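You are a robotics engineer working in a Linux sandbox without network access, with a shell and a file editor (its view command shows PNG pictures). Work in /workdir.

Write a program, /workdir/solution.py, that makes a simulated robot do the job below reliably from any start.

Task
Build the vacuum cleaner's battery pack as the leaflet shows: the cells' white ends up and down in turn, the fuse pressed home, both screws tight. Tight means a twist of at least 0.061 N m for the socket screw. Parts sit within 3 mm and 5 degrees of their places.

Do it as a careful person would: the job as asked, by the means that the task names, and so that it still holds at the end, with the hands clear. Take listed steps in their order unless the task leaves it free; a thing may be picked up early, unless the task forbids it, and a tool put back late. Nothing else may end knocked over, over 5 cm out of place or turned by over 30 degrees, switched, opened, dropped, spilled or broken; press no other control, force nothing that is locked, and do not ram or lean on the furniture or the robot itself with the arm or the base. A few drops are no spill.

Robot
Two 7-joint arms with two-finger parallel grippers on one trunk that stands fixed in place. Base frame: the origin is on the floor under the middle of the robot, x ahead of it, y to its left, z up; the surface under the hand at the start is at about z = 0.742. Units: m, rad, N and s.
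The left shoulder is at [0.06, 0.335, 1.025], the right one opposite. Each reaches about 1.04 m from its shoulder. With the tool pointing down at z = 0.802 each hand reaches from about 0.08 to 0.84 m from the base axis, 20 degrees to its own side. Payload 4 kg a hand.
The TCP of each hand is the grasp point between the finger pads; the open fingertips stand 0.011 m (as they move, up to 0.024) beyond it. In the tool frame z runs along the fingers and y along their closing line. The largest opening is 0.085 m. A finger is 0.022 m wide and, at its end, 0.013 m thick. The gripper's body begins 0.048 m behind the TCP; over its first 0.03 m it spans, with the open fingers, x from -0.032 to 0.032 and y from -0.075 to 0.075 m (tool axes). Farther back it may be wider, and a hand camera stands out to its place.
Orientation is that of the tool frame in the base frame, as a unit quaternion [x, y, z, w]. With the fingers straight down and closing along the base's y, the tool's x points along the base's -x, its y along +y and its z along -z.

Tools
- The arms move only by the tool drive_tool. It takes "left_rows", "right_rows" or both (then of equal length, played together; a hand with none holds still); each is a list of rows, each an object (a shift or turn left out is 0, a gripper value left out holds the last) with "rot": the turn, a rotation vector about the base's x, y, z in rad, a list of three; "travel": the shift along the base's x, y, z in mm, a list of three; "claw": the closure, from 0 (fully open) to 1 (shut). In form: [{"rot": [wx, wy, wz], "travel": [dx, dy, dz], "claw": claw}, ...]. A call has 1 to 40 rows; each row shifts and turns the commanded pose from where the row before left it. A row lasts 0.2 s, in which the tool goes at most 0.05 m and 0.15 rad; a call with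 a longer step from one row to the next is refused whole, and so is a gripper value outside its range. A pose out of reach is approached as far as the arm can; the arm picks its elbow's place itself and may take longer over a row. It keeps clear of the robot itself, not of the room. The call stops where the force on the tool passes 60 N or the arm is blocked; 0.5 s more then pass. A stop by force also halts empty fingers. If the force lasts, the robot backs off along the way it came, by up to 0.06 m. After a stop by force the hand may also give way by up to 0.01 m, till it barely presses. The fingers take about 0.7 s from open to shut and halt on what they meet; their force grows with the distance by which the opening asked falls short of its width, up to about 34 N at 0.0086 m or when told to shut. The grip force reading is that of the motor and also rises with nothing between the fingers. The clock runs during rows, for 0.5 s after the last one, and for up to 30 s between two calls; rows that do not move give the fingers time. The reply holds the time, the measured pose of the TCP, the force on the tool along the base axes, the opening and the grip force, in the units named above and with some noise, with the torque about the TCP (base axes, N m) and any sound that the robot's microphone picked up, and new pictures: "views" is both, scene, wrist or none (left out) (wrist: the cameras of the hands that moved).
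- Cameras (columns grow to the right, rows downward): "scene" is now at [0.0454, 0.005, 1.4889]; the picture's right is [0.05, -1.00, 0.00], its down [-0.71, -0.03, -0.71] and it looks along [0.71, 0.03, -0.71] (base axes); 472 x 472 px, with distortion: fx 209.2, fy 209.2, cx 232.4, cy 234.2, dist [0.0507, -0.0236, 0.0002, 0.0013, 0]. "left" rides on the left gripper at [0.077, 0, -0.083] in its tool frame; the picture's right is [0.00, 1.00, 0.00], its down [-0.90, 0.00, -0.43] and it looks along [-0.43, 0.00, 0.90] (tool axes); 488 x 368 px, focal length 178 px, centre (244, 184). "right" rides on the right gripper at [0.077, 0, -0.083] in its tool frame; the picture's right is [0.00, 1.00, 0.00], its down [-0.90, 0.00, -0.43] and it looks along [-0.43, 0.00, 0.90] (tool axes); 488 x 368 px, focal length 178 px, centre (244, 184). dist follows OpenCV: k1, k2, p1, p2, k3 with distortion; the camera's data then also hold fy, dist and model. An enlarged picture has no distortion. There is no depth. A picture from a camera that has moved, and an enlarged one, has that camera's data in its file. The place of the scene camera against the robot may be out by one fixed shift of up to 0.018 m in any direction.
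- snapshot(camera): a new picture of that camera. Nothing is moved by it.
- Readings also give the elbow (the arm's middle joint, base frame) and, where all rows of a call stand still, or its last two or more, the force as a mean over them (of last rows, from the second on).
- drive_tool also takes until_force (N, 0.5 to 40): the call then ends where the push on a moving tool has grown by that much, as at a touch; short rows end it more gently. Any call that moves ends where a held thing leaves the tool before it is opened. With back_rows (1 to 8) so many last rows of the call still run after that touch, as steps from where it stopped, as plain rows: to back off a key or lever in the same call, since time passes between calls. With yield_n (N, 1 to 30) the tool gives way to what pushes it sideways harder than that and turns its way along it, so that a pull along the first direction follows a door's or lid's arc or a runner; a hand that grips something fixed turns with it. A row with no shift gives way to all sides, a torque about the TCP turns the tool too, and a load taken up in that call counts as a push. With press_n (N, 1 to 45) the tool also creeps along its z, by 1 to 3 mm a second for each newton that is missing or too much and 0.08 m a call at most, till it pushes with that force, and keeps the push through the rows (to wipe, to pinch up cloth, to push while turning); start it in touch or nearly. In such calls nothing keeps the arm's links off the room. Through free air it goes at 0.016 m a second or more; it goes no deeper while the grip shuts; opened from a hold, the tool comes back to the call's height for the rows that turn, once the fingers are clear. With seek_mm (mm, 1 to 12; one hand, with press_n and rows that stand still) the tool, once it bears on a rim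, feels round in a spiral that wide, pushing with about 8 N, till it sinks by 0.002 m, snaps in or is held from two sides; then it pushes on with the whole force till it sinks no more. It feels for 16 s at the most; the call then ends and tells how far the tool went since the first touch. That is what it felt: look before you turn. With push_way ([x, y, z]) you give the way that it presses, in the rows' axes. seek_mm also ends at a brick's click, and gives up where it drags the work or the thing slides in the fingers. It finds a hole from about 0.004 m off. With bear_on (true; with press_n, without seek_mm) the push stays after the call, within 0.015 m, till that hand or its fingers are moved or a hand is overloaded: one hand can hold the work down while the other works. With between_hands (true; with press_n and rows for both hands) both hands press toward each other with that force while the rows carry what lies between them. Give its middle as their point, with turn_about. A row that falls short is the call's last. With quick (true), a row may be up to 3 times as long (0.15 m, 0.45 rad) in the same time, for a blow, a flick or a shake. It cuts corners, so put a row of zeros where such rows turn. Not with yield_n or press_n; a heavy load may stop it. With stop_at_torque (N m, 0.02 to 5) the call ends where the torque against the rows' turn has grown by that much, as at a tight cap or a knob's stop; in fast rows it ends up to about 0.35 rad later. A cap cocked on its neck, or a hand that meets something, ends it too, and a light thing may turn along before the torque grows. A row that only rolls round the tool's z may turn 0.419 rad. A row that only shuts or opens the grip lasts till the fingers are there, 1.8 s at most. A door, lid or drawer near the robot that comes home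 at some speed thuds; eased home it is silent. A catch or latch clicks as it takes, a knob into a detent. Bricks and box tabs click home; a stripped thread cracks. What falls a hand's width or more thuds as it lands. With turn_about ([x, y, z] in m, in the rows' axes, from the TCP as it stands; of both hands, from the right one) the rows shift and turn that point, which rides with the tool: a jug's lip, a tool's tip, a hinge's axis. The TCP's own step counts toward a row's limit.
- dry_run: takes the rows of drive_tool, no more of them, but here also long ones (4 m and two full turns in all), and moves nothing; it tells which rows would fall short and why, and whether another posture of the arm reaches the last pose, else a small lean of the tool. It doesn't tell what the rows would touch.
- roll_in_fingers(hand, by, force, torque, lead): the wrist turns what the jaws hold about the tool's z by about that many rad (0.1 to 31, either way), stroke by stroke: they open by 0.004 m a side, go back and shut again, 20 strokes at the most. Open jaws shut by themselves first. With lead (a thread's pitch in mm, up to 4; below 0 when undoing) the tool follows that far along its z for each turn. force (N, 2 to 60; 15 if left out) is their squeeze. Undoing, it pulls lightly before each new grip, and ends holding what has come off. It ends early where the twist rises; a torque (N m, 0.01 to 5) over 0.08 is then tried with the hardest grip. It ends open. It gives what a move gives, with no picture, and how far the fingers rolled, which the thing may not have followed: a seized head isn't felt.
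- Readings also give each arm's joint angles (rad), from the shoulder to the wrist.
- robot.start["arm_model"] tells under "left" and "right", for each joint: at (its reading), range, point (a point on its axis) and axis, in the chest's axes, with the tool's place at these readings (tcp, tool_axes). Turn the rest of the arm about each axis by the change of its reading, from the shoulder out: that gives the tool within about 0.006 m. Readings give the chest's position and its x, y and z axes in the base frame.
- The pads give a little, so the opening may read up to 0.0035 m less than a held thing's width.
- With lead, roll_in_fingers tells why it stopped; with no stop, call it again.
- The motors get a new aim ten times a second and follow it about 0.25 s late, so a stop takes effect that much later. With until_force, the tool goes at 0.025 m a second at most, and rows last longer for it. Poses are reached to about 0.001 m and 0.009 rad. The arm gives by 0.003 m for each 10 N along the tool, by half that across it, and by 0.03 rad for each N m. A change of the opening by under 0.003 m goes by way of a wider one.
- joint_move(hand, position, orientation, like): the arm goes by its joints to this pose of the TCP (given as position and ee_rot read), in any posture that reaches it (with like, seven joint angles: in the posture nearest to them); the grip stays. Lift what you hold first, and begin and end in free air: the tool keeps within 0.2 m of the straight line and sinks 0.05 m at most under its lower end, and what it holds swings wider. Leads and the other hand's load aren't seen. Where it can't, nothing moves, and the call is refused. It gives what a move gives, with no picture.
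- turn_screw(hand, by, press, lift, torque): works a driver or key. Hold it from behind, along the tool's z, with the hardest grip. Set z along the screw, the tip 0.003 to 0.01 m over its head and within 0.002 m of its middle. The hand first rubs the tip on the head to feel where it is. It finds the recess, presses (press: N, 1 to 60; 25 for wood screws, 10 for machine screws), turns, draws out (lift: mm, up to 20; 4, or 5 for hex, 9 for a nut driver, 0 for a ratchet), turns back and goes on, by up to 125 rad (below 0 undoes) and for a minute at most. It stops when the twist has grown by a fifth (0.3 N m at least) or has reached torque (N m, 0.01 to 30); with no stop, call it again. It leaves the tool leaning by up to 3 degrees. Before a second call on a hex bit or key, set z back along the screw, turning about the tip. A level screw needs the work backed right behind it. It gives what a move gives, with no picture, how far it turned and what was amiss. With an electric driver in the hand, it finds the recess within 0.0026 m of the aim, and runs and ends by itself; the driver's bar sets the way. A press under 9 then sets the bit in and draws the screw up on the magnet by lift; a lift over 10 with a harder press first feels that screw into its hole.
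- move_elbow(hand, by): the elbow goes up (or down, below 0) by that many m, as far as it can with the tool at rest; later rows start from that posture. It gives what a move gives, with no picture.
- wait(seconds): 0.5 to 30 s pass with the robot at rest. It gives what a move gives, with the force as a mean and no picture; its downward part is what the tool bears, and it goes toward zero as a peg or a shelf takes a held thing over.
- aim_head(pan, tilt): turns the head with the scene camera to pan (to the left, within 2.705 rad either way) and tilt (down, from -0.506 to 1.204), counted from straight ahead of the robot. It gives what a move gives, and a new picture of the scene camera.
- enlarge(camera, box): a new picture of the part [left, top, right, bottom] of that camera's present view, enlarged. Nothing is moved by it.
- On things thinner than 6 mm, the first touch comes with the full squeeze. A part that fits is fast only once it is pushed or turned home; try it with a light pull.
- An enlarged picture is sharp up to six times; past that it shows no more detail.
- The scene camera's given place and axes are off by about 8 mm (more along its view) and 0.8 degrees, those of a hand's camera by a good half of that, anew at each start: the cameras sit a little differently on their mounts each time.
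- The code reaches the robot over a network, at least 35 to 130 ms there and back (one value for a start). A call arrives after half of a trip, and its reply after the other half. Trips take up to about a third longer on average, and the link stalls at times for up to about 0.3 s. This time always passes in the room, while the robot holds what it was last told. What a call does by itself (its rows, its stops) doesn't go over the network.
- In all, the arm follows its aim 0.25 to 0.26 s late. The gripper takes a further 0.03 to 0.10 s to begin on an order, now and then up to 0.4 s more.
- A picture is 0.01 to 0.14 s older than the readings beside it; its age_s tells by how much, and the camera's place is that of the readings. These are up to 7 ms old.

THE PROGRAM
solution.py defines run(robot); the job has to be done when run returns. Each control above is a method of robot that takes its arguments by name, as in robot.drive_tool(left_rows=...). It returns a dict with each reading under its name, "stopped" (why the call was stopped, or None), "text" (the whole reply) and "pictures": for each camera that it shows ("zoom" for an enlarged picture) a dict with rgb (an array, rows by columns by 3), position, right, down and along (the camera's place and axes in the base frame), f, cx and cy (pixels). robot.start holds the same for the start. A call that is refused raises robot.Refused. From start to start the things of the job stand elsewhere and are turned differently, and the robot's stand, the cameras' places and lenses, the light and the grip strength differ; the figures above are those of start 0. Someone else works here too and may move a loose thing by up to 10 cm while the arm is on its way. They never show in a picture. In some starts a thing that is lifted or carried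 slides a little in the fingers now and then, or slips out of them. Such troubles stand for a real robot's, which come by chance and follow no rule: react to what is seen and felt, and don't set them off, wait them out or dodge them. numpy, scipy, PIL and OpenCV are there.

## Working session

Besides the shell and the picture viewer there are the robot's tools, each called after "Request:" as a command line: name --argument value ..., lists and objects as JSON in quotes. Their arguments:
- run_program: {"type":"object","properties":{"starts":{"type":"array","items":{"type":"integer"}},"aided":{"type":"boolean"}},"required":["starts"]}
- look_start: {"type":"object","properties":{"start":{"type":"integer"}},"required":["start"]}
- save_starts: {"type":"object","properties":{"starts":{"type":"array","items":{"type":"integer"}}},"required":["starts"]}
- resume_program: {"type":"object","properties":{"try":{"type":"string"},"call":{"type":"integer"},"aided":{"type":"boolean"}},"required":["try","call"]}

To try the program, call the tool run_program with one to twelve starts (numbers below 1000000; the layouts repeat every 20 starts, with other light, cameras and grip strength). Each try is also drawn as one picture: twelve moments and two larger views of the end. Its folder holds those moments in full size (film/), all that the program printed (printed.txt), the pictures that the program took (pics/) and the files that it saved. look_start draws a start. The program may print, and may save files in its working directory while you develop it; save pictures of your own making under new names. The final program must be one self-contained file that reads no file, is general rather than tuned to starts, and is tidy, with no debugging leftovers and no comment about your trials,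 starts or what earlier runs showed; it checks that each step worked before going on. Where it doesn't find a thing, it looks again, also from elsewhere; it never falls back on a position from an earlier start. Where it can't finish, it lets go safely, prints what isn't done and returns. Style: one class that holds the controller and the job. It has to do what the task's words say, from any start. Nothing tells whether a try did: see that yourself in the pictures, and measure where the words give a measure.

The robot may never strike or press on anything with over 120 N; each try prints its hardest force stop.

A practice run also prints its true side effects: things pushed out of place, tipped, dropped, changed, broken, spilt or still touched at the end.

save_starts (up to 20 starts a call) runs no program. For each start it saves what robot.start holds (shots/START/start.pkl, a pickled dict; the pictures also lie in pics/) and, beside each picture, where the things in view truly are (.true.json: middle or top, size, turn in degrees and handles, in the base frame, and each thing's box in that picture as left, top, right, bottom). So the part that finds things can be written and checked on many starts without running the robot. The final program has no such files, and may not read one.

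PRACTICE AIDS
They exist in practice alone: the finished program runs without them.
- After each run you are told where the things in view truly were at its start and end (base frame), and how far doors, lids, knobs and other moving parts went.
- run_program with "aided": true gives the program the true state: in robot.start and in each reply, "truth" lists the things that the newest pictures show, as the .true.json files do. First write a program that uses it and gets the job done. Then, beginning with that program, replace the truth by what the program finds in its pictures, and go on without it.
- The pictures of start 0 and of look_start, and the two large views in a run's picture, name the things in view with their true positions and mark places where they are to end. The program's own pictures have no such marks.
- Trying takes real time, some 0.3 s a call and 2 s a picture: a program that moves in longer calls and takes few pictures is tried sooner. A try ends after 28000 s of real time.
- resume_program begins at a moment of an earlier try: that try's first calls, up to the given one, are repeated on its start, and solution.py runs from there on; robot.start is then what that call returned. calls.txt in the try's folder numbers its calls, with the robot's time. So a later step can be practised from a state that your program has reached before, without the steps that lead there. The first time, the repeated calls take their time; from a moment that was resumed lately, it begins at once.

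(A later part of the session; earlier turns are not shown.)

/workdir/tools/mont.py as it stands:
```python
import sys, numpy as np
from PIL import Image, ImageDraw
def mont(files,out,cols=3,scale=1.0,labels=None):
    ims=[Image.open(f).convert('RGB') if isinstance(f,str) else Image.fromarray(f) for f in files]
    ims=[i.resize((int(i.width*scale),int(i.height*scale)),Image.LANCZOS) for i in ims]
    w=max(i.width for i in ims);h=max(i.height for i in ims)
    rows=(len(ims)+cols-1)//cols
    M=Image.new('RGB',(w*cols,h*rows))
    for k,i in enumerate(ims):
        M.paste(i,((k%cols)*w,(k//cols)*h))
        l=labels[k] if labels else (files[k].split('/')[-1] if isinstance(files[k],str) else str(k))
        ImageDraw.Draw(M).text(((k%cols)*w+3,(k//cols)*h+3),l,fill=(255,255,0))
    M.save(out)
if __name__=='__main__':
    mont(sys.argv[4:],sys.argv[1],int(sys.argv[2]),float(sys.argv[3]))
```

```bash
cd /workdir && ls && cat src/a_head.py
```

```text
exp
pics
runs
shots
solution.py
src
start0
tmp
tools
"""Builds the vacuum cleaner's battery pack with two arms.

Lengths are in mm and heights count from the work mat. Poses are 4 x 4 matrices.
A part's own frame has x along its length and z up, with the origin under its middle.
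"""
import itertools
import math
from types import SimpleNamespace

import cv2
import numpy as np
from numpy.linalg import inv, norm
from scipy.optimize import least_squares
from scipy.spatial.transform import Rotation

PI = math.pi
HANDS = ('left', 'right')
OTHER = {'left': 'right', 'right': 'left'}
SIDE = {'left': 1, 'right': -1}
Setback = RuntimeError


def shift(x=0.0, y=0.0, z=0.0):
    pose = np.eye(4)
    pose[:3, 3] = x, y, z
    return pose


def turn(x=0.0, y=0.0, z=0.0):
    pose = np.eye(4)
    pose[:3, :3] = Rotation.from_rotvec([x, y, z]).as_matrix()
    return pose


def carry(pose, points):
    """The points, given in the frame of the pose, in the frame that the pose is given in."""
    return np.asarray(points, float) @ pose[:3, :3].T + pose[:3, 3]


def step_between(start, goal):
    """The shift and the rotation vector that lead from one pose to another."""
    return goal[:3, 3] - start[:3, 3], Rotation.from_matrix(goal[:3, :3] @ start[:3, :3].T).as_rotvec()


def turned_in_place(pose, rotation):
    return shift(*pose[:3, 3]) @ turn(*rotation) @ shift(*-pose[:3, 3]) @ pose


def wrap(angle):
    return (angle + PI) % (2 * PI) - PI


def unit(vectors):
    return vectors / (norm(vectors, axis=-1, keepdims=True) + 1e-12)


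def swing(source, target):
    """The shortest rotation vector that turns one direction into another."""
    axis = np.cross(source, target)
    return unit(axis) * math.atan2(norm(axis), np.dot(source, target))


def tip_length(opening):
    """How far the fingertips stand beyond the TCP."""
    return 24 - (opening / 2 - 5) ** 2 / 108


def solid(paint, size, low, high, at=(0, 0), top=None, radius=0.0, facets=3):
    """An upright convex body: a box of a size (length, width) or a round one of a diameter.

    It may taper to another size at its top. It keeps its face planes, and points along its edges
    with their directions and the normals of the two faces that meet there.
    """
    rings = []
    for measure, height in ((size, low), (size if top is None else top, high)):
        round_body = np.isscalar(measure)
        half = np.broadcast_to(measure, 2) / 2
        corner = half[0] if round_body else radius
        count = 2 * facets if round_body else facets if radius else 1
        angles = (np.arange(4 * count) + 0.5) * PI / 2 / count
        ways = np.stack([np.cos(angles), np.sin(angles)], 1)
        ring = at + np.sign(ways) * (half - corner) + ways * corner / math.cos(PI / 4 / count)
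        rings.append(np.column_stack([ring, np.full(len(ring), height)]))
    bottom, crown = rings
    walls = unit(np.cross(np.roll(bottom, -1, 0) - bottom, crown - bottom))
    up = np.tile([0.0, 0.0, 1.0], (len(walls), 1))
    starts = np.vstack([bottom, crown, bottom])
    runs = np.vstack([np.roll(bottom, -1, 0), np.roll(crown, -1, 0), crown]) - starts
    faces = np.stack([np.vstack([walls] * 3), np.vstack([-up, up, np.roll(walls, 1, 0)])], 1)
    lengths = norm(runs, axis=1)
    counts = np.round(lengths / (0.4 + 0.012 * max(np.max(size), high - low))).astype(int)
    counts[:2 * len(walls)] = np.maximum(counts[:2 * len(walls)], 1)
    edge = np.repeat(np.arange(len(runs)), counts)
    share = np.concatenate([(np.arange(n) + 0.5) / n for n in counts if n])
    return SimpleNamespace(
        paint=paint, corners=np.vstack(rings), normals=np.vstack([walls, [[0, 0, -1], [0, 0, 1]]]),
        offsets=np.r_[(walls * bottom).sum(1), -low, high],
        points=starts[edge] + share[:, None] * runs[edge], directions=unit(runs)[edge], faces=faces[edge])


def mark(paint, size, height, at=(0, 0), **shape):
    """A flat patch, or the mouth of a hole, that shows on a level face."""
    return solid(paint, size, height - 0.03, height + 0.03, at, **shape)


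def cast(solids, origins, directions):
    """For each ray, the index of the first solid that it meets (-1 if none) and how far along."""
    first, reach = np.full(len(directions), -1), np.full(len(directions), np.inf)
    for index, body in enumerate(solids):
        rate = directions @ body.normals.T + 1e-12
        along = (body.offsets - origins @ body.normals.T) / rate
        enter = np.where(rate < 0, along, -np.inf).max(1)
        hit = (enter < np.where(rate > 0, along, np.inf).min(1)) & (enter < reach) & (enter > 0)
        first[hit], reach[hit] = index, enter[hit]
    return first, reach


def sample(image, pixels):
    """The image at these pixels (an array with two leading axes); zero outside of it."""
    pixels = pixels.astype(np.float32)
    return cv2.remap(image, pixels[..., 0], pixels[..., 1], cv2.INTER_LINEAR)


DOWN = turn(y=PI)
CAMERA_MOUNT = shift(77, 0, -83.3) @ turn(y=-0.4444) @ turn(z=PI / 2)
FOCAL_LENGTH = 178.5
PICTURE_SIZE = np.array([488, 368])
CLEAR_OF_FINGERS = [101, 0, 387, 215]
FULL_OPENING = 85.2
WRIST_LENGTH = 310
GRID_PITCH = 50
```

```bash
cd /workdir && cat src/c_motion.py && cat exp/collect.py && cat tools/mock.py && cat tools/show.py
```

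```text
class BatteryPackJob:
    """Controls the robot through the whole job."""

    def __init__(self, robot):
        self.robot = robot
        self.readings = dict(robot.start)
        self.origin = np.array([0.0, 0.0, 742.0])
        self.mounts = {hand: CAMERA_MOUNT for hand in HANDS}
        self.reading_errors = {hand: [] for hand in HANDS}
        self.mat_colours = {}
        self.places = {}
        self.held = {}

    # ---- moving the arms ----

    def send(self, control, **arguments):
        reply = getattr(self.robot, control)(**arguments)
        self.readings.update(reply)
        stop = reply['stopped'] or ''
        if any(words in stop for words in ('left the tool', 'passed its limit', 'was blocked')):
            raise Setback(stop)
        return reply

    def pose(self, hand):
        error = np.median(self.reading_errors[hand] or [np.zeros(3)], axis=0)
        pose = shift(*np.array(self.readings[hand + '_position']) * 1000 - error - self.origin)
        pose[:3, :3] = Rotation.from_quat(self.readings[hand + '_ee_rot']).as_matrix()
        return pose

    def opening(self, hand):
        return self.readings[hand + '_width'] * 1000

    def shoulder(self, hand):
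        return np.array([60, 335 * SIDE[hand], 1025]) - self.origin

    def bearing(self, hand, point):
        """The direction in which a point lies from a shoulder."""
        x, y = np.asarray(point)[:2] - self.shoulder(hand)[:2]
        return math.atan2(y, x)

    def stretch(self, hand, pose):
        return norm(carry(pose, [0, 0, -WRIST_LENGTH]) - self.shoulder(hand))

    @staticmethod
    def lean_and_yaw(pose):
        lean = swing([0, 0, -1], pose[:3, 2])
        upright = turn(*-lean) @ pose
        return lean, math.atan2(-upright[1, 0], -upright[0, 0])

    def twist(self, hand, pose):
        """How far the wrist is rolled from the middle of its range at this pose."""
        return wrap(self.lean_and_yaw(pose)[1] - self.bearing(hand, pose[:3, 3]) - PI)

    def hand_at(self, hand, point, twist=0.0):
        return shift(*point) @ turn(z=self.bearing(hand, point) + PI + twist) @ DOWN

    def within_reach(self, hand, pose):
        """The pose, leaned about the TCP as far as the arm needs to get there."""
        bearing = self.bearing(hand, pose[:3, 3])
        outward = np.array([math.sin(bearing), -math.cos(bearing), 0]) * 0.02
        for _ in range(30):
            stretch = self.stretch(hand, pose)
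            if 265 < stretch < 722:
                break
            pose = turned_in_place(pose, outward if stretch > 500 else -outward)
        return pose

    def drive(self, paths, step=45, opening=None, **options):
        """Leads the hands through their lists of poses; gives the reason for a stop."""
        rows = {hand: [] for hand in paths}
        for hand, path in paths.items():
            for start, goal in zip([self.pose(hand)] + path, path):
                travel, rotation = step_between(start, goal)
                count = math.ceil(max(norm(travel) / step, norm(rotation) / 0.145, 1e-6))
                rows[hand] += [{'travel': (travel / count).tolist(), 'rot': (rotation / count).tolist()}] * count
            if opening is not None:
                rows[hand][0] = dict(rows[hand][0], claw=max(0.0, 1 - opening / FULL_OPENING))
        length = max(map(len, rows.values()))
        for first in range(0, length, 40):
            part = {hand + '_rows': (rows[hand] + [{}] * length)[first:min(first + 40, length)] for hand in rows}
            stop = self.send('drive_tool', **part, **options)['stopped']
            if stop:
                return stop
        return None

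    def move(self, hand, *path, **options):
        return self.drive({hand: list(path)}, **options)

    def settle(self, hand, goal, tolerance=0.4):
        """Takes out what the friction in the joints has left of the way to the goal."""
        for _ in range(4):
            pose = self.pose(hand)
            travel, rotation = step_between(pose, goal)
            if norm(travel) < tolerance and norm(rotation) < tolerance / 50:
                return
            self.move(hand, shift(*travel * 0.8) @ turned_in_place(pose, rotation * 0.8))
        if norm(step_between(self.pose(hand), goal)[0]) > 4:
            raise Setback(f'the {hand} hand does not get to its place')

    def set_opening(self, hand, opening):
        self.send('drive_tool', **{hand + '_rows': [{'claw': max(0.0, 1 - opening / FULL_OPENING)}]})

    def route(self, hand, goal, height):
        """Poses that lead up to a height, across and to the goal, with the wrist within its range."""
        start = self.pose(hand)
        (lean, yaw), goal_lean = self.lean_and_yaw(start), self.lean_and_yaw(goal)[0]
        roll = -SIDE[hand] * self.readings[hand + '_joint angles'][6]
        twist = roll + wrap(self.twist(hand, start) - roll)
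        sweep = self.twist(hand, goal) - twist + self.bearing(hand, goal[:3, 3]) - self.bearing(hand, start[:3, 3])
        ends = [np.r_[pose[:2, 3], max(pose[2, 3], height)] for pose in (start, goal)]
        path = []
        for share in np.linspace(0, 1, 2 + int(max(abs(sweep) / 0.58, norm(ends[1] - ends[0]) / 180))):
            pose = shift(*ends[0] + share * (ends[1] - ends[0])) @ turn(*lean + share * (goal_lean - lean))
            path.append(self.within_reach(hand, pose @ turn(z=yaw + share * sweep) @ DOWN))
        return path[int(start[2, 3] > height):] + [goal] * int(not np.allclose(path[-1], goal))

    def untangle(self, hand):
        """Brings an arm that stands in an unusual posture into the one that the routes count on."""
        usual = np.array([0.0, 0.3, 0.0, 1.5, 0.0, 1.3, 0.0])
        if np.abs(self.readings[hand + '_joint angles'] - usual)[:6].max() > 1.7:
            pose = self.hand_at(hand, [400, 335 * SIDE[hand], 380])
            self.move(hand, shift(*pose[:3, 3] - self.pose(hand)[:3, 3]) @ self.pose(hand))
            self.send('joint_move', hand=hand, position=((pose[:3, 3] + self.origin) / 1000).tolist(),
                      orientation=Rotation.from_matrix(pose[:3, :3]).as_quat().tolist(), like=usual.tolist())

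import pickle
def run(robot):
    j=BatteryPackJob(robot); log=[]; known={}
    def note(r):
        t=r.get('truth',[]); t=t['things'] if isinstance(t,dict) else t
        for x in t:
            c=np.array(x['centre'])*1000-[0,0,742]; l=known.setdefault(x['name'],[])
            if all(norm(c-o)>15 for o in l): l.append(c)
    def pic(h,box,tag):
        r=j.send('enlarge',camera=h,box=[int(b) for b in box]); note(r); log.append((tag,h,dict(j.readings)))
    try:
        T=pickle.load(open('/workdir/tmp/truth.pkl','rb')); T=min(T.values(),key=lambda t:norm(np.subtract(t['key'],robot.start['left_position']))); note({'truth':[x for l in T['things'].values() for x in l]})
        note(robot.start); log.append(('start','',dict(robot.start)))
        b=known['pack base'][0]-[0,7,0]
        for h in HANDS: j.untangle(h)
        for tw in (-2.25,-.75,.75,2.25):
            j.drive({h:j.route(h,j.within_reach(h,j.hand_at(h,[b[0]+50,b[1]+205*SIDE[h],250],tw*SIDE[h])@turn(y=-.26)),250) for h in HANDS})
            for h in HANDS: pic(h,CLEAR_OF_FINGERS,'survey')
        cur=None
        for name,size in (('lower cell carrier',190),('upper cell carrier',190),('protection board',170),('pack hood',260),('pack base',260),('pack fuse',70),('socket screw',70),('hex screwdriver',200),('pack cell',160)):
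            for c in list(known.get(name,[]))[:2 if name=='socket screw' else 1]:
                h='left' if c[1]>b[1]-30 else 'right'
                if h!=cur:
                    o=OTHER[h]; j.move(o,*j.route(o,j.hand_at(o,[330,480*SIDE[o],280]),250)); cur=h
                P=j.hand_at(h,[c[0],c[1],max(185,c[2]*2+70)])
                for dy in(-40,40):
                    Q=j.within_reach(h,P@shift(-45,dy,0))
                    j.move(h,*j.route(h,Q,185))
                    q=carry(inv(j.pose(h)@CAMERA_MOUNT),c); uv=PICTURE_SIZE/2+FOCAL_LENGTH*q[:2]/q[2]; k=max(41,FOCAL_LENGTH*size/q[2]/2*1.2)*np.array([1,.754])
                    uv=np.clip(uv,k,PICTURE_SIZE-k); pic(h,np.r_[uv-k,uv+k],name)
    except Exception:
        import traceback; traceback.print_exc()
    pickle.dump(log,open('log.pkl','wb'))
"""Kinematic stand-in for the robot: catches Python errors before a real try."""
import sys,pickle,numpy as np,os,copy
from scipy.spatial.transform import Rotation as Rot
class Mock:
    class Refused(Exception): pass
    def __init__(s,n):
        s.start=pickle.load(open(f'/workdir/shots/{n}/start.pkl','rb')); s.start['truth']=__import__('json').load(open(f'/workdir/shots/{n}/pics/000_scene.true.json'))['things']; s.s={k:v for k,v in s.start.items() if k not in('pictures','arm_model')}
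    def drive_tool(s,**kw):
        for h in('left','right'):
            rows=kw.get(h+'_rows')
            if rows is None: continue
            assert 1<=len(rows)<=40
            for r in rows:
                assert np.linalg.norm(r.get('travel',[0]*3))<=50.01 and np.linalg.norm(r.get('rot',[0]*3))<=.42
                s.s[h+'_position']=list(np.array(s.s[h+'_position'])+np.array(r.get('travel',[0]*3))/1000)
                s.s[h+'_ee_rot']=list((Rot.from_rotvec(r.get('rot',[0]*3))*Rot.from_quat(s.s[h+'_ee_rot'])).as_quat())
                s.s[h+'_joint angles']=list(s.s[h+'_joint angles'][:6])+[s.s[h+'_joint angles'][6]-(1 if h=='left' else -1)*r.get('rot',[0]*3)[2]]
                if 'claw' in r: s.s[h+'_width']=.0852*(1-r['claw'])
        return dict(s.s,pictures={})
    def __getattr__(s,name):
        if name in('snapshot','enlarge'): return lambda **k: dict(stopped=None,text='',pictures={'zoom':s.start['pictures'][k['camera']]})
        return lambda **k: dict(s.s,pictures={})
if __name__=='__main__':
    os.chdir('/workdir/tmp'); g={}; exec(compile(open('/workdir/solution.py').read(),'solution.py','exec'),g); g['run'](Mock(int(sys.argv[1]))); print('mock ok')
import sys,pickle; sys.path.insert(0,'/workdir/tools')
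from mont import mont
L=pickle.load(open(sys.argv[1]+'/log.pkl','rb'))
if len(sys.argv)<3:
    print([(i,e[0]) for i,e in enumerate(L)]); sys.exit()
ids=eval('['+sys.argv[2]+']') if sys.argv[2]!='all' else range(len(L))
cols=int(sys.argv[3]) if len(sys.argv)>3 else 3; sc=float(sys.argv[4]) if len(sys.argv)>4 else 1
mont([list(L[i][2]['pictures'].values())[0]['rgb'] for i in ids],'/workdir/tmp/a.png',cols,sc,[f'{i} {L[i][0]}' for i in ids])
```

```bash
cd /workdir && python tools/show.py runs/016_start8 && python tools/show.py runs/016_start8 1,2,3,4,5,6,7,8 4 0.8 && cat tools/mont.py && cat tools/cal0.py && python - <<'E'
import pickle
L=pickle.load(open('runs/016_start8/log.pkl','rb'))
for i in (0,1,9):
    r=L[i][2]
    print(L[i][0],{k:(v if k not in('pictures','truth','text','arm_model') else '..') for k,v in r.items()})
    for k,p in r['pictures'].items(): print(k,{a:(b.shape if a=='rgb' else b) for a,b in p.items()})
E
```

```text
[(0, 'start'), (1, 'survey'), (2, 'survey'), (3, 'survey'), (4, 'survey'), (5, 'survey'), (6, 'survey'), (7, 'survey'), (8, 'survey'), (9, 'lower cell carrier'), (10, 'lower cell carrier'), (11, 'upper cell carrier'), (12, 'upper cell carrier'), (13, 'protection board'), (14, 'protection board'), (15, 'pack hood'), (16, 'pack hood'), (17, 'pack base'), (18, 'pack base'), (19, 'pack fuse'), (20, 'pack fuse'), (21, 'socket screw'), (22, 'socket screw'), (23, 'socket screw'), (24, 'socket screw'), (25, 'hex screwdriver'), (26, 'hex screwdriver'), (27, 'pack cell'), (28, 'pack cell')]
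import sys, numpy as np
from PIL import Image, ImageDraw
def mont(files,out,cols=3,scale=1.0,labels=None):
    ims=[Image.open(f).convert('RGB') if isinstance(f,str) else Image.fromarray(f) for f in files]
    ims=[i.resize((int(i.width*scale),int(i.height*scale)),Image.LANCZOS) for i in ims]
    w=max(i.width for i in ims);h=max(i.height for i in ims)
    rows=(len(ims)+cols-1)//cols
    M=Image.new('RGB',(w*cols,h*rows))
    for k,i in enumerate(ims):
        M.paste(i,((k%cols)*w,(k//cols)*h))
        l=labels[k] if labels else (files[k].split('/')[-1] if isinstance(files[k],str) else str(k))
        ImageDraw.Draw(M).text(((k%cols)*w+3,(k//cols)*h+3),l,fill=(255,255,0))
    M.save(out)
if __name__=='__main__':
    mont(sys.argv[4:],sys.argv[1],int(sys.argv[2]),float(sys.argv[3]))
import sys,pickle,numpy as np,cv2
from scipy.spatial.transform import Rotation as Rot
from scipy.optimize import least_squares
from scipy.ndimage import map_coordinates
np.set_printoptions(precision=3,suppress=True,linewidth=160)
def mkview(e):
    p=list(e[2]['pictures'].values())[0]
    R=np.array([p['right'],p['down'],p['along']]).T
    u,s,vt=np.linalg.svd(R)
    return dict(img=p['rgb'].astype(np.float32),C0=np.array(p['position']),R0=u@vt,f=p['f'],c=np.array([p['cx'],p['cy']]))
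def cam(v,he):
    return v['C0']+v['R0']@he[:3], v['R0']@Rot.from_rotvec(he[3:6]).as_matrix()
def proj(v,he,P):
    C,R=cam(v,he); q=(P-C)@R
    k=he[6] if len(he)>6 else 0
    d=he[7:9] if len(he)>7 else 0
    return v['c']-0.5+d+v['f']*(1+k)*q[...,:2]/q[...,2:]
def samp(img,uv):
    sh=uv.shape[:-1]; uv=uv.reshape(-1,2).astype(np.float32)
    n=len(uv); pad=(-n)%1000
    uv=np.vstack([uv,np.zeros((pad,2),np.float32)]).reshape(-1,1000,2)
    o=cv2.remap(img,uv[...,0],uv[...,1],cv2.INTER_CUBIC,borderMode=cv2.BORDER_CONSTANT)
    return o.reshape((-1,)+img.shape[2:])[:n].reshape(sh+img.shape[2:])
def ridge(v):
    im=v['img']; g=np.log(im[...,0]+10)
    b=cv2.GaussianBlur(im,(0,0),1)
    mat=((b[...,2]>b[...,0]*1.12)&(b[...,2]<b[...,0]*2)&(b[...,1]>b[...,0]*1.05)&(b[...,2]>40)).astype(np.uint8)
    mat=cv2.erode(mat,np.ones((7,7)))
    v['mat']=mat.astype(np.float32); v['ridge']=(cv2.GaussianBlur(g,(0,0),0.6)-cv2.GaussianBlur(g,(0,0),2))*mat
def gridpts(g,idx):
    # idx: (N,2) grid coords in pitches
    c,s=np.cos(g[2]),np.sin(g[2]); q=idx*g[4]
    return np.stack([g[0]+c*q[:,0]-s*q[:,1],g[1]+s*q[:,0]+c*q[:,1],np.full(len(q),g[3])],1)
if __name__=='__main__':
    L=pickle.load(open(sys.argv[1],'rb'))
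    V=[mkview(e) for e in L if e[0]=='cal']
    for v in V: ridge(v)
    he=np.zeros(9)
    xs=np.arange(0.3,0.7,0.001); ys=np.arange(0,0.4,0.001)
    P=np.stack(list(np.meshgrid(xs,ys,indexing='ij'))+[np.full((len(xs),len(ys)),0.742)],-1)[:400,:400]
    offs=[]
    for v in V:
        r=samp(v['ridge'],proj(v,he,P))
        o=[r.sum(1).reshape(-1,50).sum(0).argmax(),r.sum(0).reshape(-1,50).sum(0).argmax()]
        offs.append(o)
    print(offs)
    t=np.arange(-6,6,0.1); t=t[np.abs(t-np.round(t))>0.08]
    ln=np.arange(-6,7)
    A=np.array([(a,b) for a in ln for b in t]); idx=np.vstack([A,A[:,::-1]]); tan=np.vstack([np.tile([0,1],(len(A),1)),np.tile([1,0],(len(A),1))])
    g=np.array([0.5+offs[0][0]/1000,0.2+offs[0][1]/1000,0,0.742,0.05])
    def measure(v,he,g,rng):
        uv=proj(v,he,gridpts(g,idx)); d=proj(v,he,gridpts(g,idx+0.01*tan))-uv; d/=np.linalg.norm(d,axis=1)[:,None]; n=np.stack([-d[:,1],d[:,0]],1)
        ok=samp(v['mat'],uv)>0.9
        s=np.arange(-rng,rng+.01,0.25)
        pr=sum(samp(v['ridge'],uv[ok,None]+n[ok,None]*s[None,:,None]+k*d[ok,None]) for k in(-1,0,1))/3
        k=pr[:,1:-1].argmax(1)+1; i=np.arange(len(k)); a,b,c=pr[i,k-1],pr[i,k],pr[i,k+1]
        off=s[k]+0.25*np.clip((a-c)/(2*(a-2*b+c)-1e-9),-1,1)
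        good=b>0.02
        return idx[ok][good],n[ok][good],((uv[ok]+n[ok]*off[:,None])*n[ok]).sum(1)[good]
    for free in ([0,1,2,3,4,5,9,10,11,12],[0,1,2,3,4,5,9,10,11,12,13],[0,1,2,3,4,5,6,7,8,9,10,11,12,13]):
        x=np.r_[he,g]
        for rng in(9,4,2,1.5):
            M=[measure(v,x[:9],x[9:],rng) for v in V]
            def res(z):
                y=x.copy(); y[free]=z
                return np.concatenate([(proj(v,y[:9],gridpts(y[9:],m[0]))*m[1]).sum(1)-m[2] for v,m in zip(V,M)])
            r=least_squares(res,x[free],loss='cauchy',f_scale=rng/8,x_scale=1e-3); x[free]=r.x
        print('t mm',x[:3]*1000,'w mrad',x[3:6]*1000,'f',x[6]*1000,'c',x[7:9],'grid',x[9:]*1000,'mad',np.median(np.abs(r.fun)),len(r.fun))
        for v,m in zip(V,M):
            def res1(z):
                y=x[:9].copy(); y[:6]+=z
                return (proj(v,y,gridpts(x[9:],m[0]))*m[1]).sum(1)-m[2]
            r=least_squares(res1,np.zeros(6),loss='cauchy',f_scale=0.2,x_scale=1e-3)
            if len(free)!=11: print('   ',v['R0']@r.x[:3]*1000,v['R0']@r.x[3:]*1000,np.median(np.abs(r.fun)).round(3),len(r.fun))
        if len(free)==10: pickle.dump(x,open('tmp/he8.pkl','wb'))
start {'stopped': None, 'text': '..', 'time_s': 0.0, 'left_position': [0.4806, 0.2533, 1.0141], 'left_ee_rot': [0.0, 1.0, 0.0, 0.0], 'left_contact_force': [0.6, 0.3, -0.1], 'left_torque': [-0.01, 0.04, -0.04], 'left_width': 0.0851, 'left_finger_force': 0.1, 'left_joint angles': [-0.14, 0.351, -0.442, 1.573, 0.155, 1.253, 2.813], 'left_elbow': [0.203, 0.3579, 1.4227], 'right_position': [0.421, -0.185, 1.0766], 'right_ee_rot': [0.0, 1.0, 0.001, 0.001], 'right_contact_force': [0.1, 0.3, -0.9], 'right_torque': [-0.02, -0.01, -0.01], 'right_width': 0.085, 'right_finger_force': 0.0, 'right_joint angles': [-0.349, 0.325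, -0.998, 1.525, 0.274, 1.438, 2.48], 'right_elbow': [0.179, -0.382, 1.4241], 'chest position': [-0.0, 0.0002, 1.0248], 'chest axes': [[1.0, 0.0, 0.0], [0.0, 1.0, 0.0], [0.0, 0.0, 1.0]], 'head pan, tilt': [0.098, 0.909], 'truth': '..', 'pictures': '..', 'arm_model': '..'}
scene {'position': array([0.036 , 0.009 , 1.4767]), 'right': array([ 0.0969, -0.9953,  0.    ]), 'down': array([-0.7856, -0.0765, -0.614 ]), 'along': array([ 0.6111,  0.0595, -0.7893]), 'f': 214.1, 'cx': 232.4, 'cy': 234.2, 'fy': 214.1, 'dist': array([ 0.0507, -0.0236,  0.0002,  0.0013,  0.    ]), 'model': 'radial', 'age_s': 0.013, 'rgb': (472, 472, 3)}
right {'position': array([ 0.3441, -0.1853,  1.1598]), 'right': array([8.e-04, 1.e+00, 7.e-04]), 'down': array([ 9.023e-01, -9.000e-04,  4.312e-01]), 'along': array([ 4.312e-01,  2.000e-04, -9.023e-01]), 'f': 178.5, 'cx': 244.0, 'cy': 184.0, 'age_s': 0.031, 'rgb': (368, 488, 3)}
left {'position': array([0.4041, 0.2533, 1.0977]), 'right': array([ 6.e-04,  1.e+00, -0.e+00]), 'down': array([ 9.027e-01, -5.000e-04,  4.303e-01]), 'along': array([ 4.303e-01, -3.000e-04, -9.027e-01]), 'f': 178.5, 'cx': 244.0, 'cy': 184.0, 'age_s': 0.022, 'rgb': (368, 488, 3)}
survey {'stopped': None, 'text': '..', 'time_s': 2.0, 'left_position': [0.5448, 0.2613, 0.9923], 'left_ee_rot': [-0.358, 0.925, 0.047, 0.123], 'left_contact_force': [-0.4, 1.7, 0.5], 'left_torque': [0.03, -0.01, 0.0], 'left_width': 0.0851, 'left_finger_force': 0.0, 'left_joint angles': [0.119, 0.387, -0.225, 1.6, 0.361, 1.058, 1.92], 'left_elbow': [0.2194, 0.3157, 1.414], 'right_position': [0.5472, -0.151, 0.9915], 'right_ee_rot': [0.259, 0.957, -0.036, 0.126], 'right_contact_force': [0.1, -0.2, 0.1], 'right_torque': [0.0, -0.02, -0.01], 'right_width': 0.085, 'right_finger_force': 0.0, 'right_joint angles':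 [0.059, 0.534, -0.681, 1.484, 0.62, 1.194, 1.737], 'right_elbow': [0.2724, -0.3227, 1.3884], 'chest position': [-0.0, 0.0002, 1.0248], 'chest axes': [[1.0, 0.0, 0.0001], [0.0, 1.0, 0.0], [-0.0001, 0.0, 1.0]], 'head pan, tilt': [0.098, 0.909], 'truth': '..', 'pictures': '..', 'arm_model': '..', "left joints allow a turn about the tool's z of": [1.745, -6.283], "right joints allow a turn about the tool's z of": [6.109, -1.571], '1.71 times; it has an f, cx and cy of its own': ''}
zoom {'position': array([0.474, 0.197, 1.053]), 'right': array([-0.672 ,  0.7406, -0.0027]), 'down': array([0.5614, 0.5118, 0.6503]), 'along': array([ 0.4829,  0.4354, -0.7597]), 'f': 304.5, 'cx': 244.0, 'cy': 314.0, 'age_s': 0.038, 'rgb': (368, 488, 3)}
lower cell carrier {'stopped': None, 'text': '..', 'time_s': 18.5, 'left_position': [0.3507, 0.3405, 0.9284], 'left_ee_rot': [0.998, -0.058, 0.002, 0.004], 'left_contact_force': [-0.1, 0.1, 0.0], 'left_torque': [-0.01, -0.03, -0.02], 'left_width': 0.0851, 'left_finger_force': 0.1, 'left_joint angles': [0.284, 0.119, 0.37, 2.168, -0.066, 0.86, 0.243], 'left_elbow': [0.1139, 0.323, 1.4437], 'right_position': [0.3297, -0.4781, 1.0224], 'right_ee_rot': [0.971, -0.241, 0.0, 0.001], 'right_contact_force': [0.8, -0.6, 0.3], 'right_torque': [0.0, 0.01, 0.0], 'right_width': 0.085, 'right_finger_force': 0.1, 'right_joint angles': [-0.162, 0.028, 0.354, 1.915, -0.009, 1.203, 0.033], 'right_elbow': [0.0742, -0.3384, 1.4468], 'chest position': [-0.0001, 0.0002, 1.0248], 'chest axes': [[1.0, 0.0, 0.0001], [0.0, 1.0, 0.0], [-0.0001, 0.0, 1.0]], 'head pan, tilt': [0.098, 0.909], 'truth': '..', 'pictures': '..', 'arm_model': '..', "left joints allow a turn about the tool's z of": [2.793, -4.712], "right joints allow a turn about the tool's z of": [2.967, -2.967],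 '1.71 times; it has an f, cx and cy of its own': '', '3.02 times; it has an f, cx and cy of its own': ''}
zoom {'position': array([0.427 , 0.3322, 1.0124]), 'right': array([-0.1156, -0.9933,  0.0074]), 'down': array([-0.8982,  0.1076,  0.4263]), 'along': array([-0.4243,  0.0426, -0.9045]), 'f': 538.3, 'cx': 164.1, 'cy': 368.0, 'age_s': 0.032, 'rgb': (368, 488, 3)}
```

View /workdir/tmp/a.png

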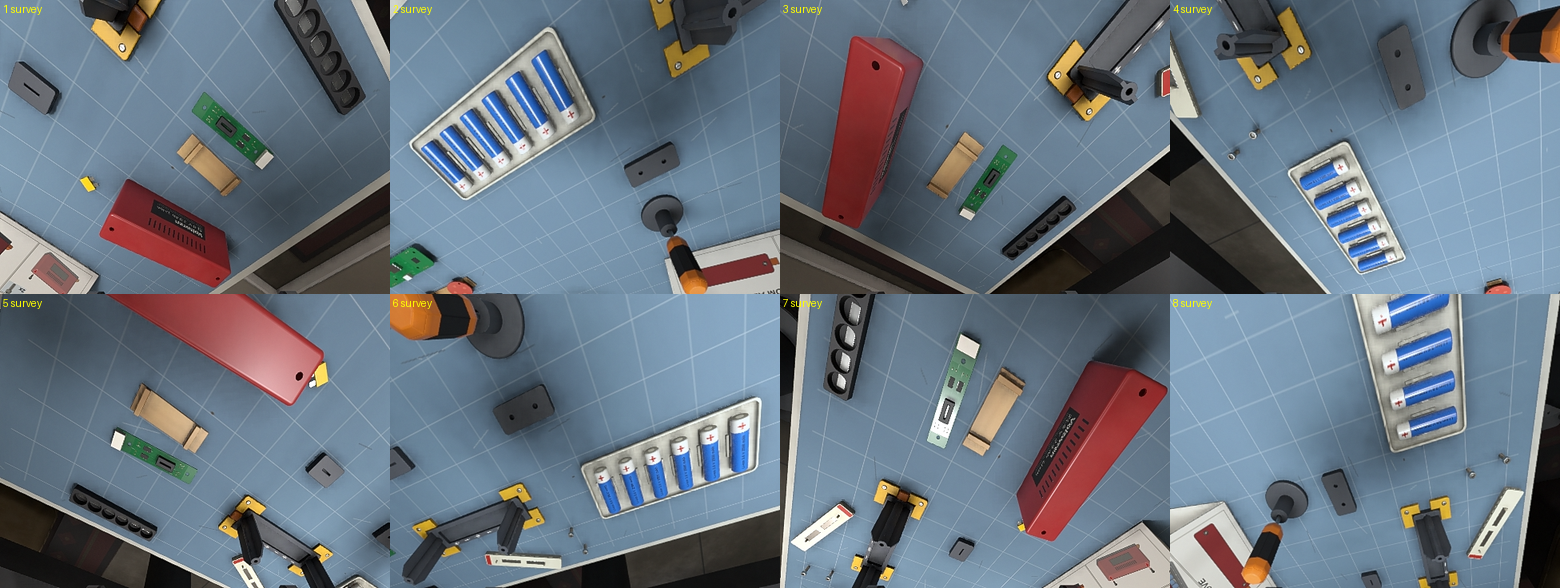

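```bash
cd /workdir && python tools/show.py runs/016_start8 '*range(9,29)' 5 0.7
```

```text
(no output)
```

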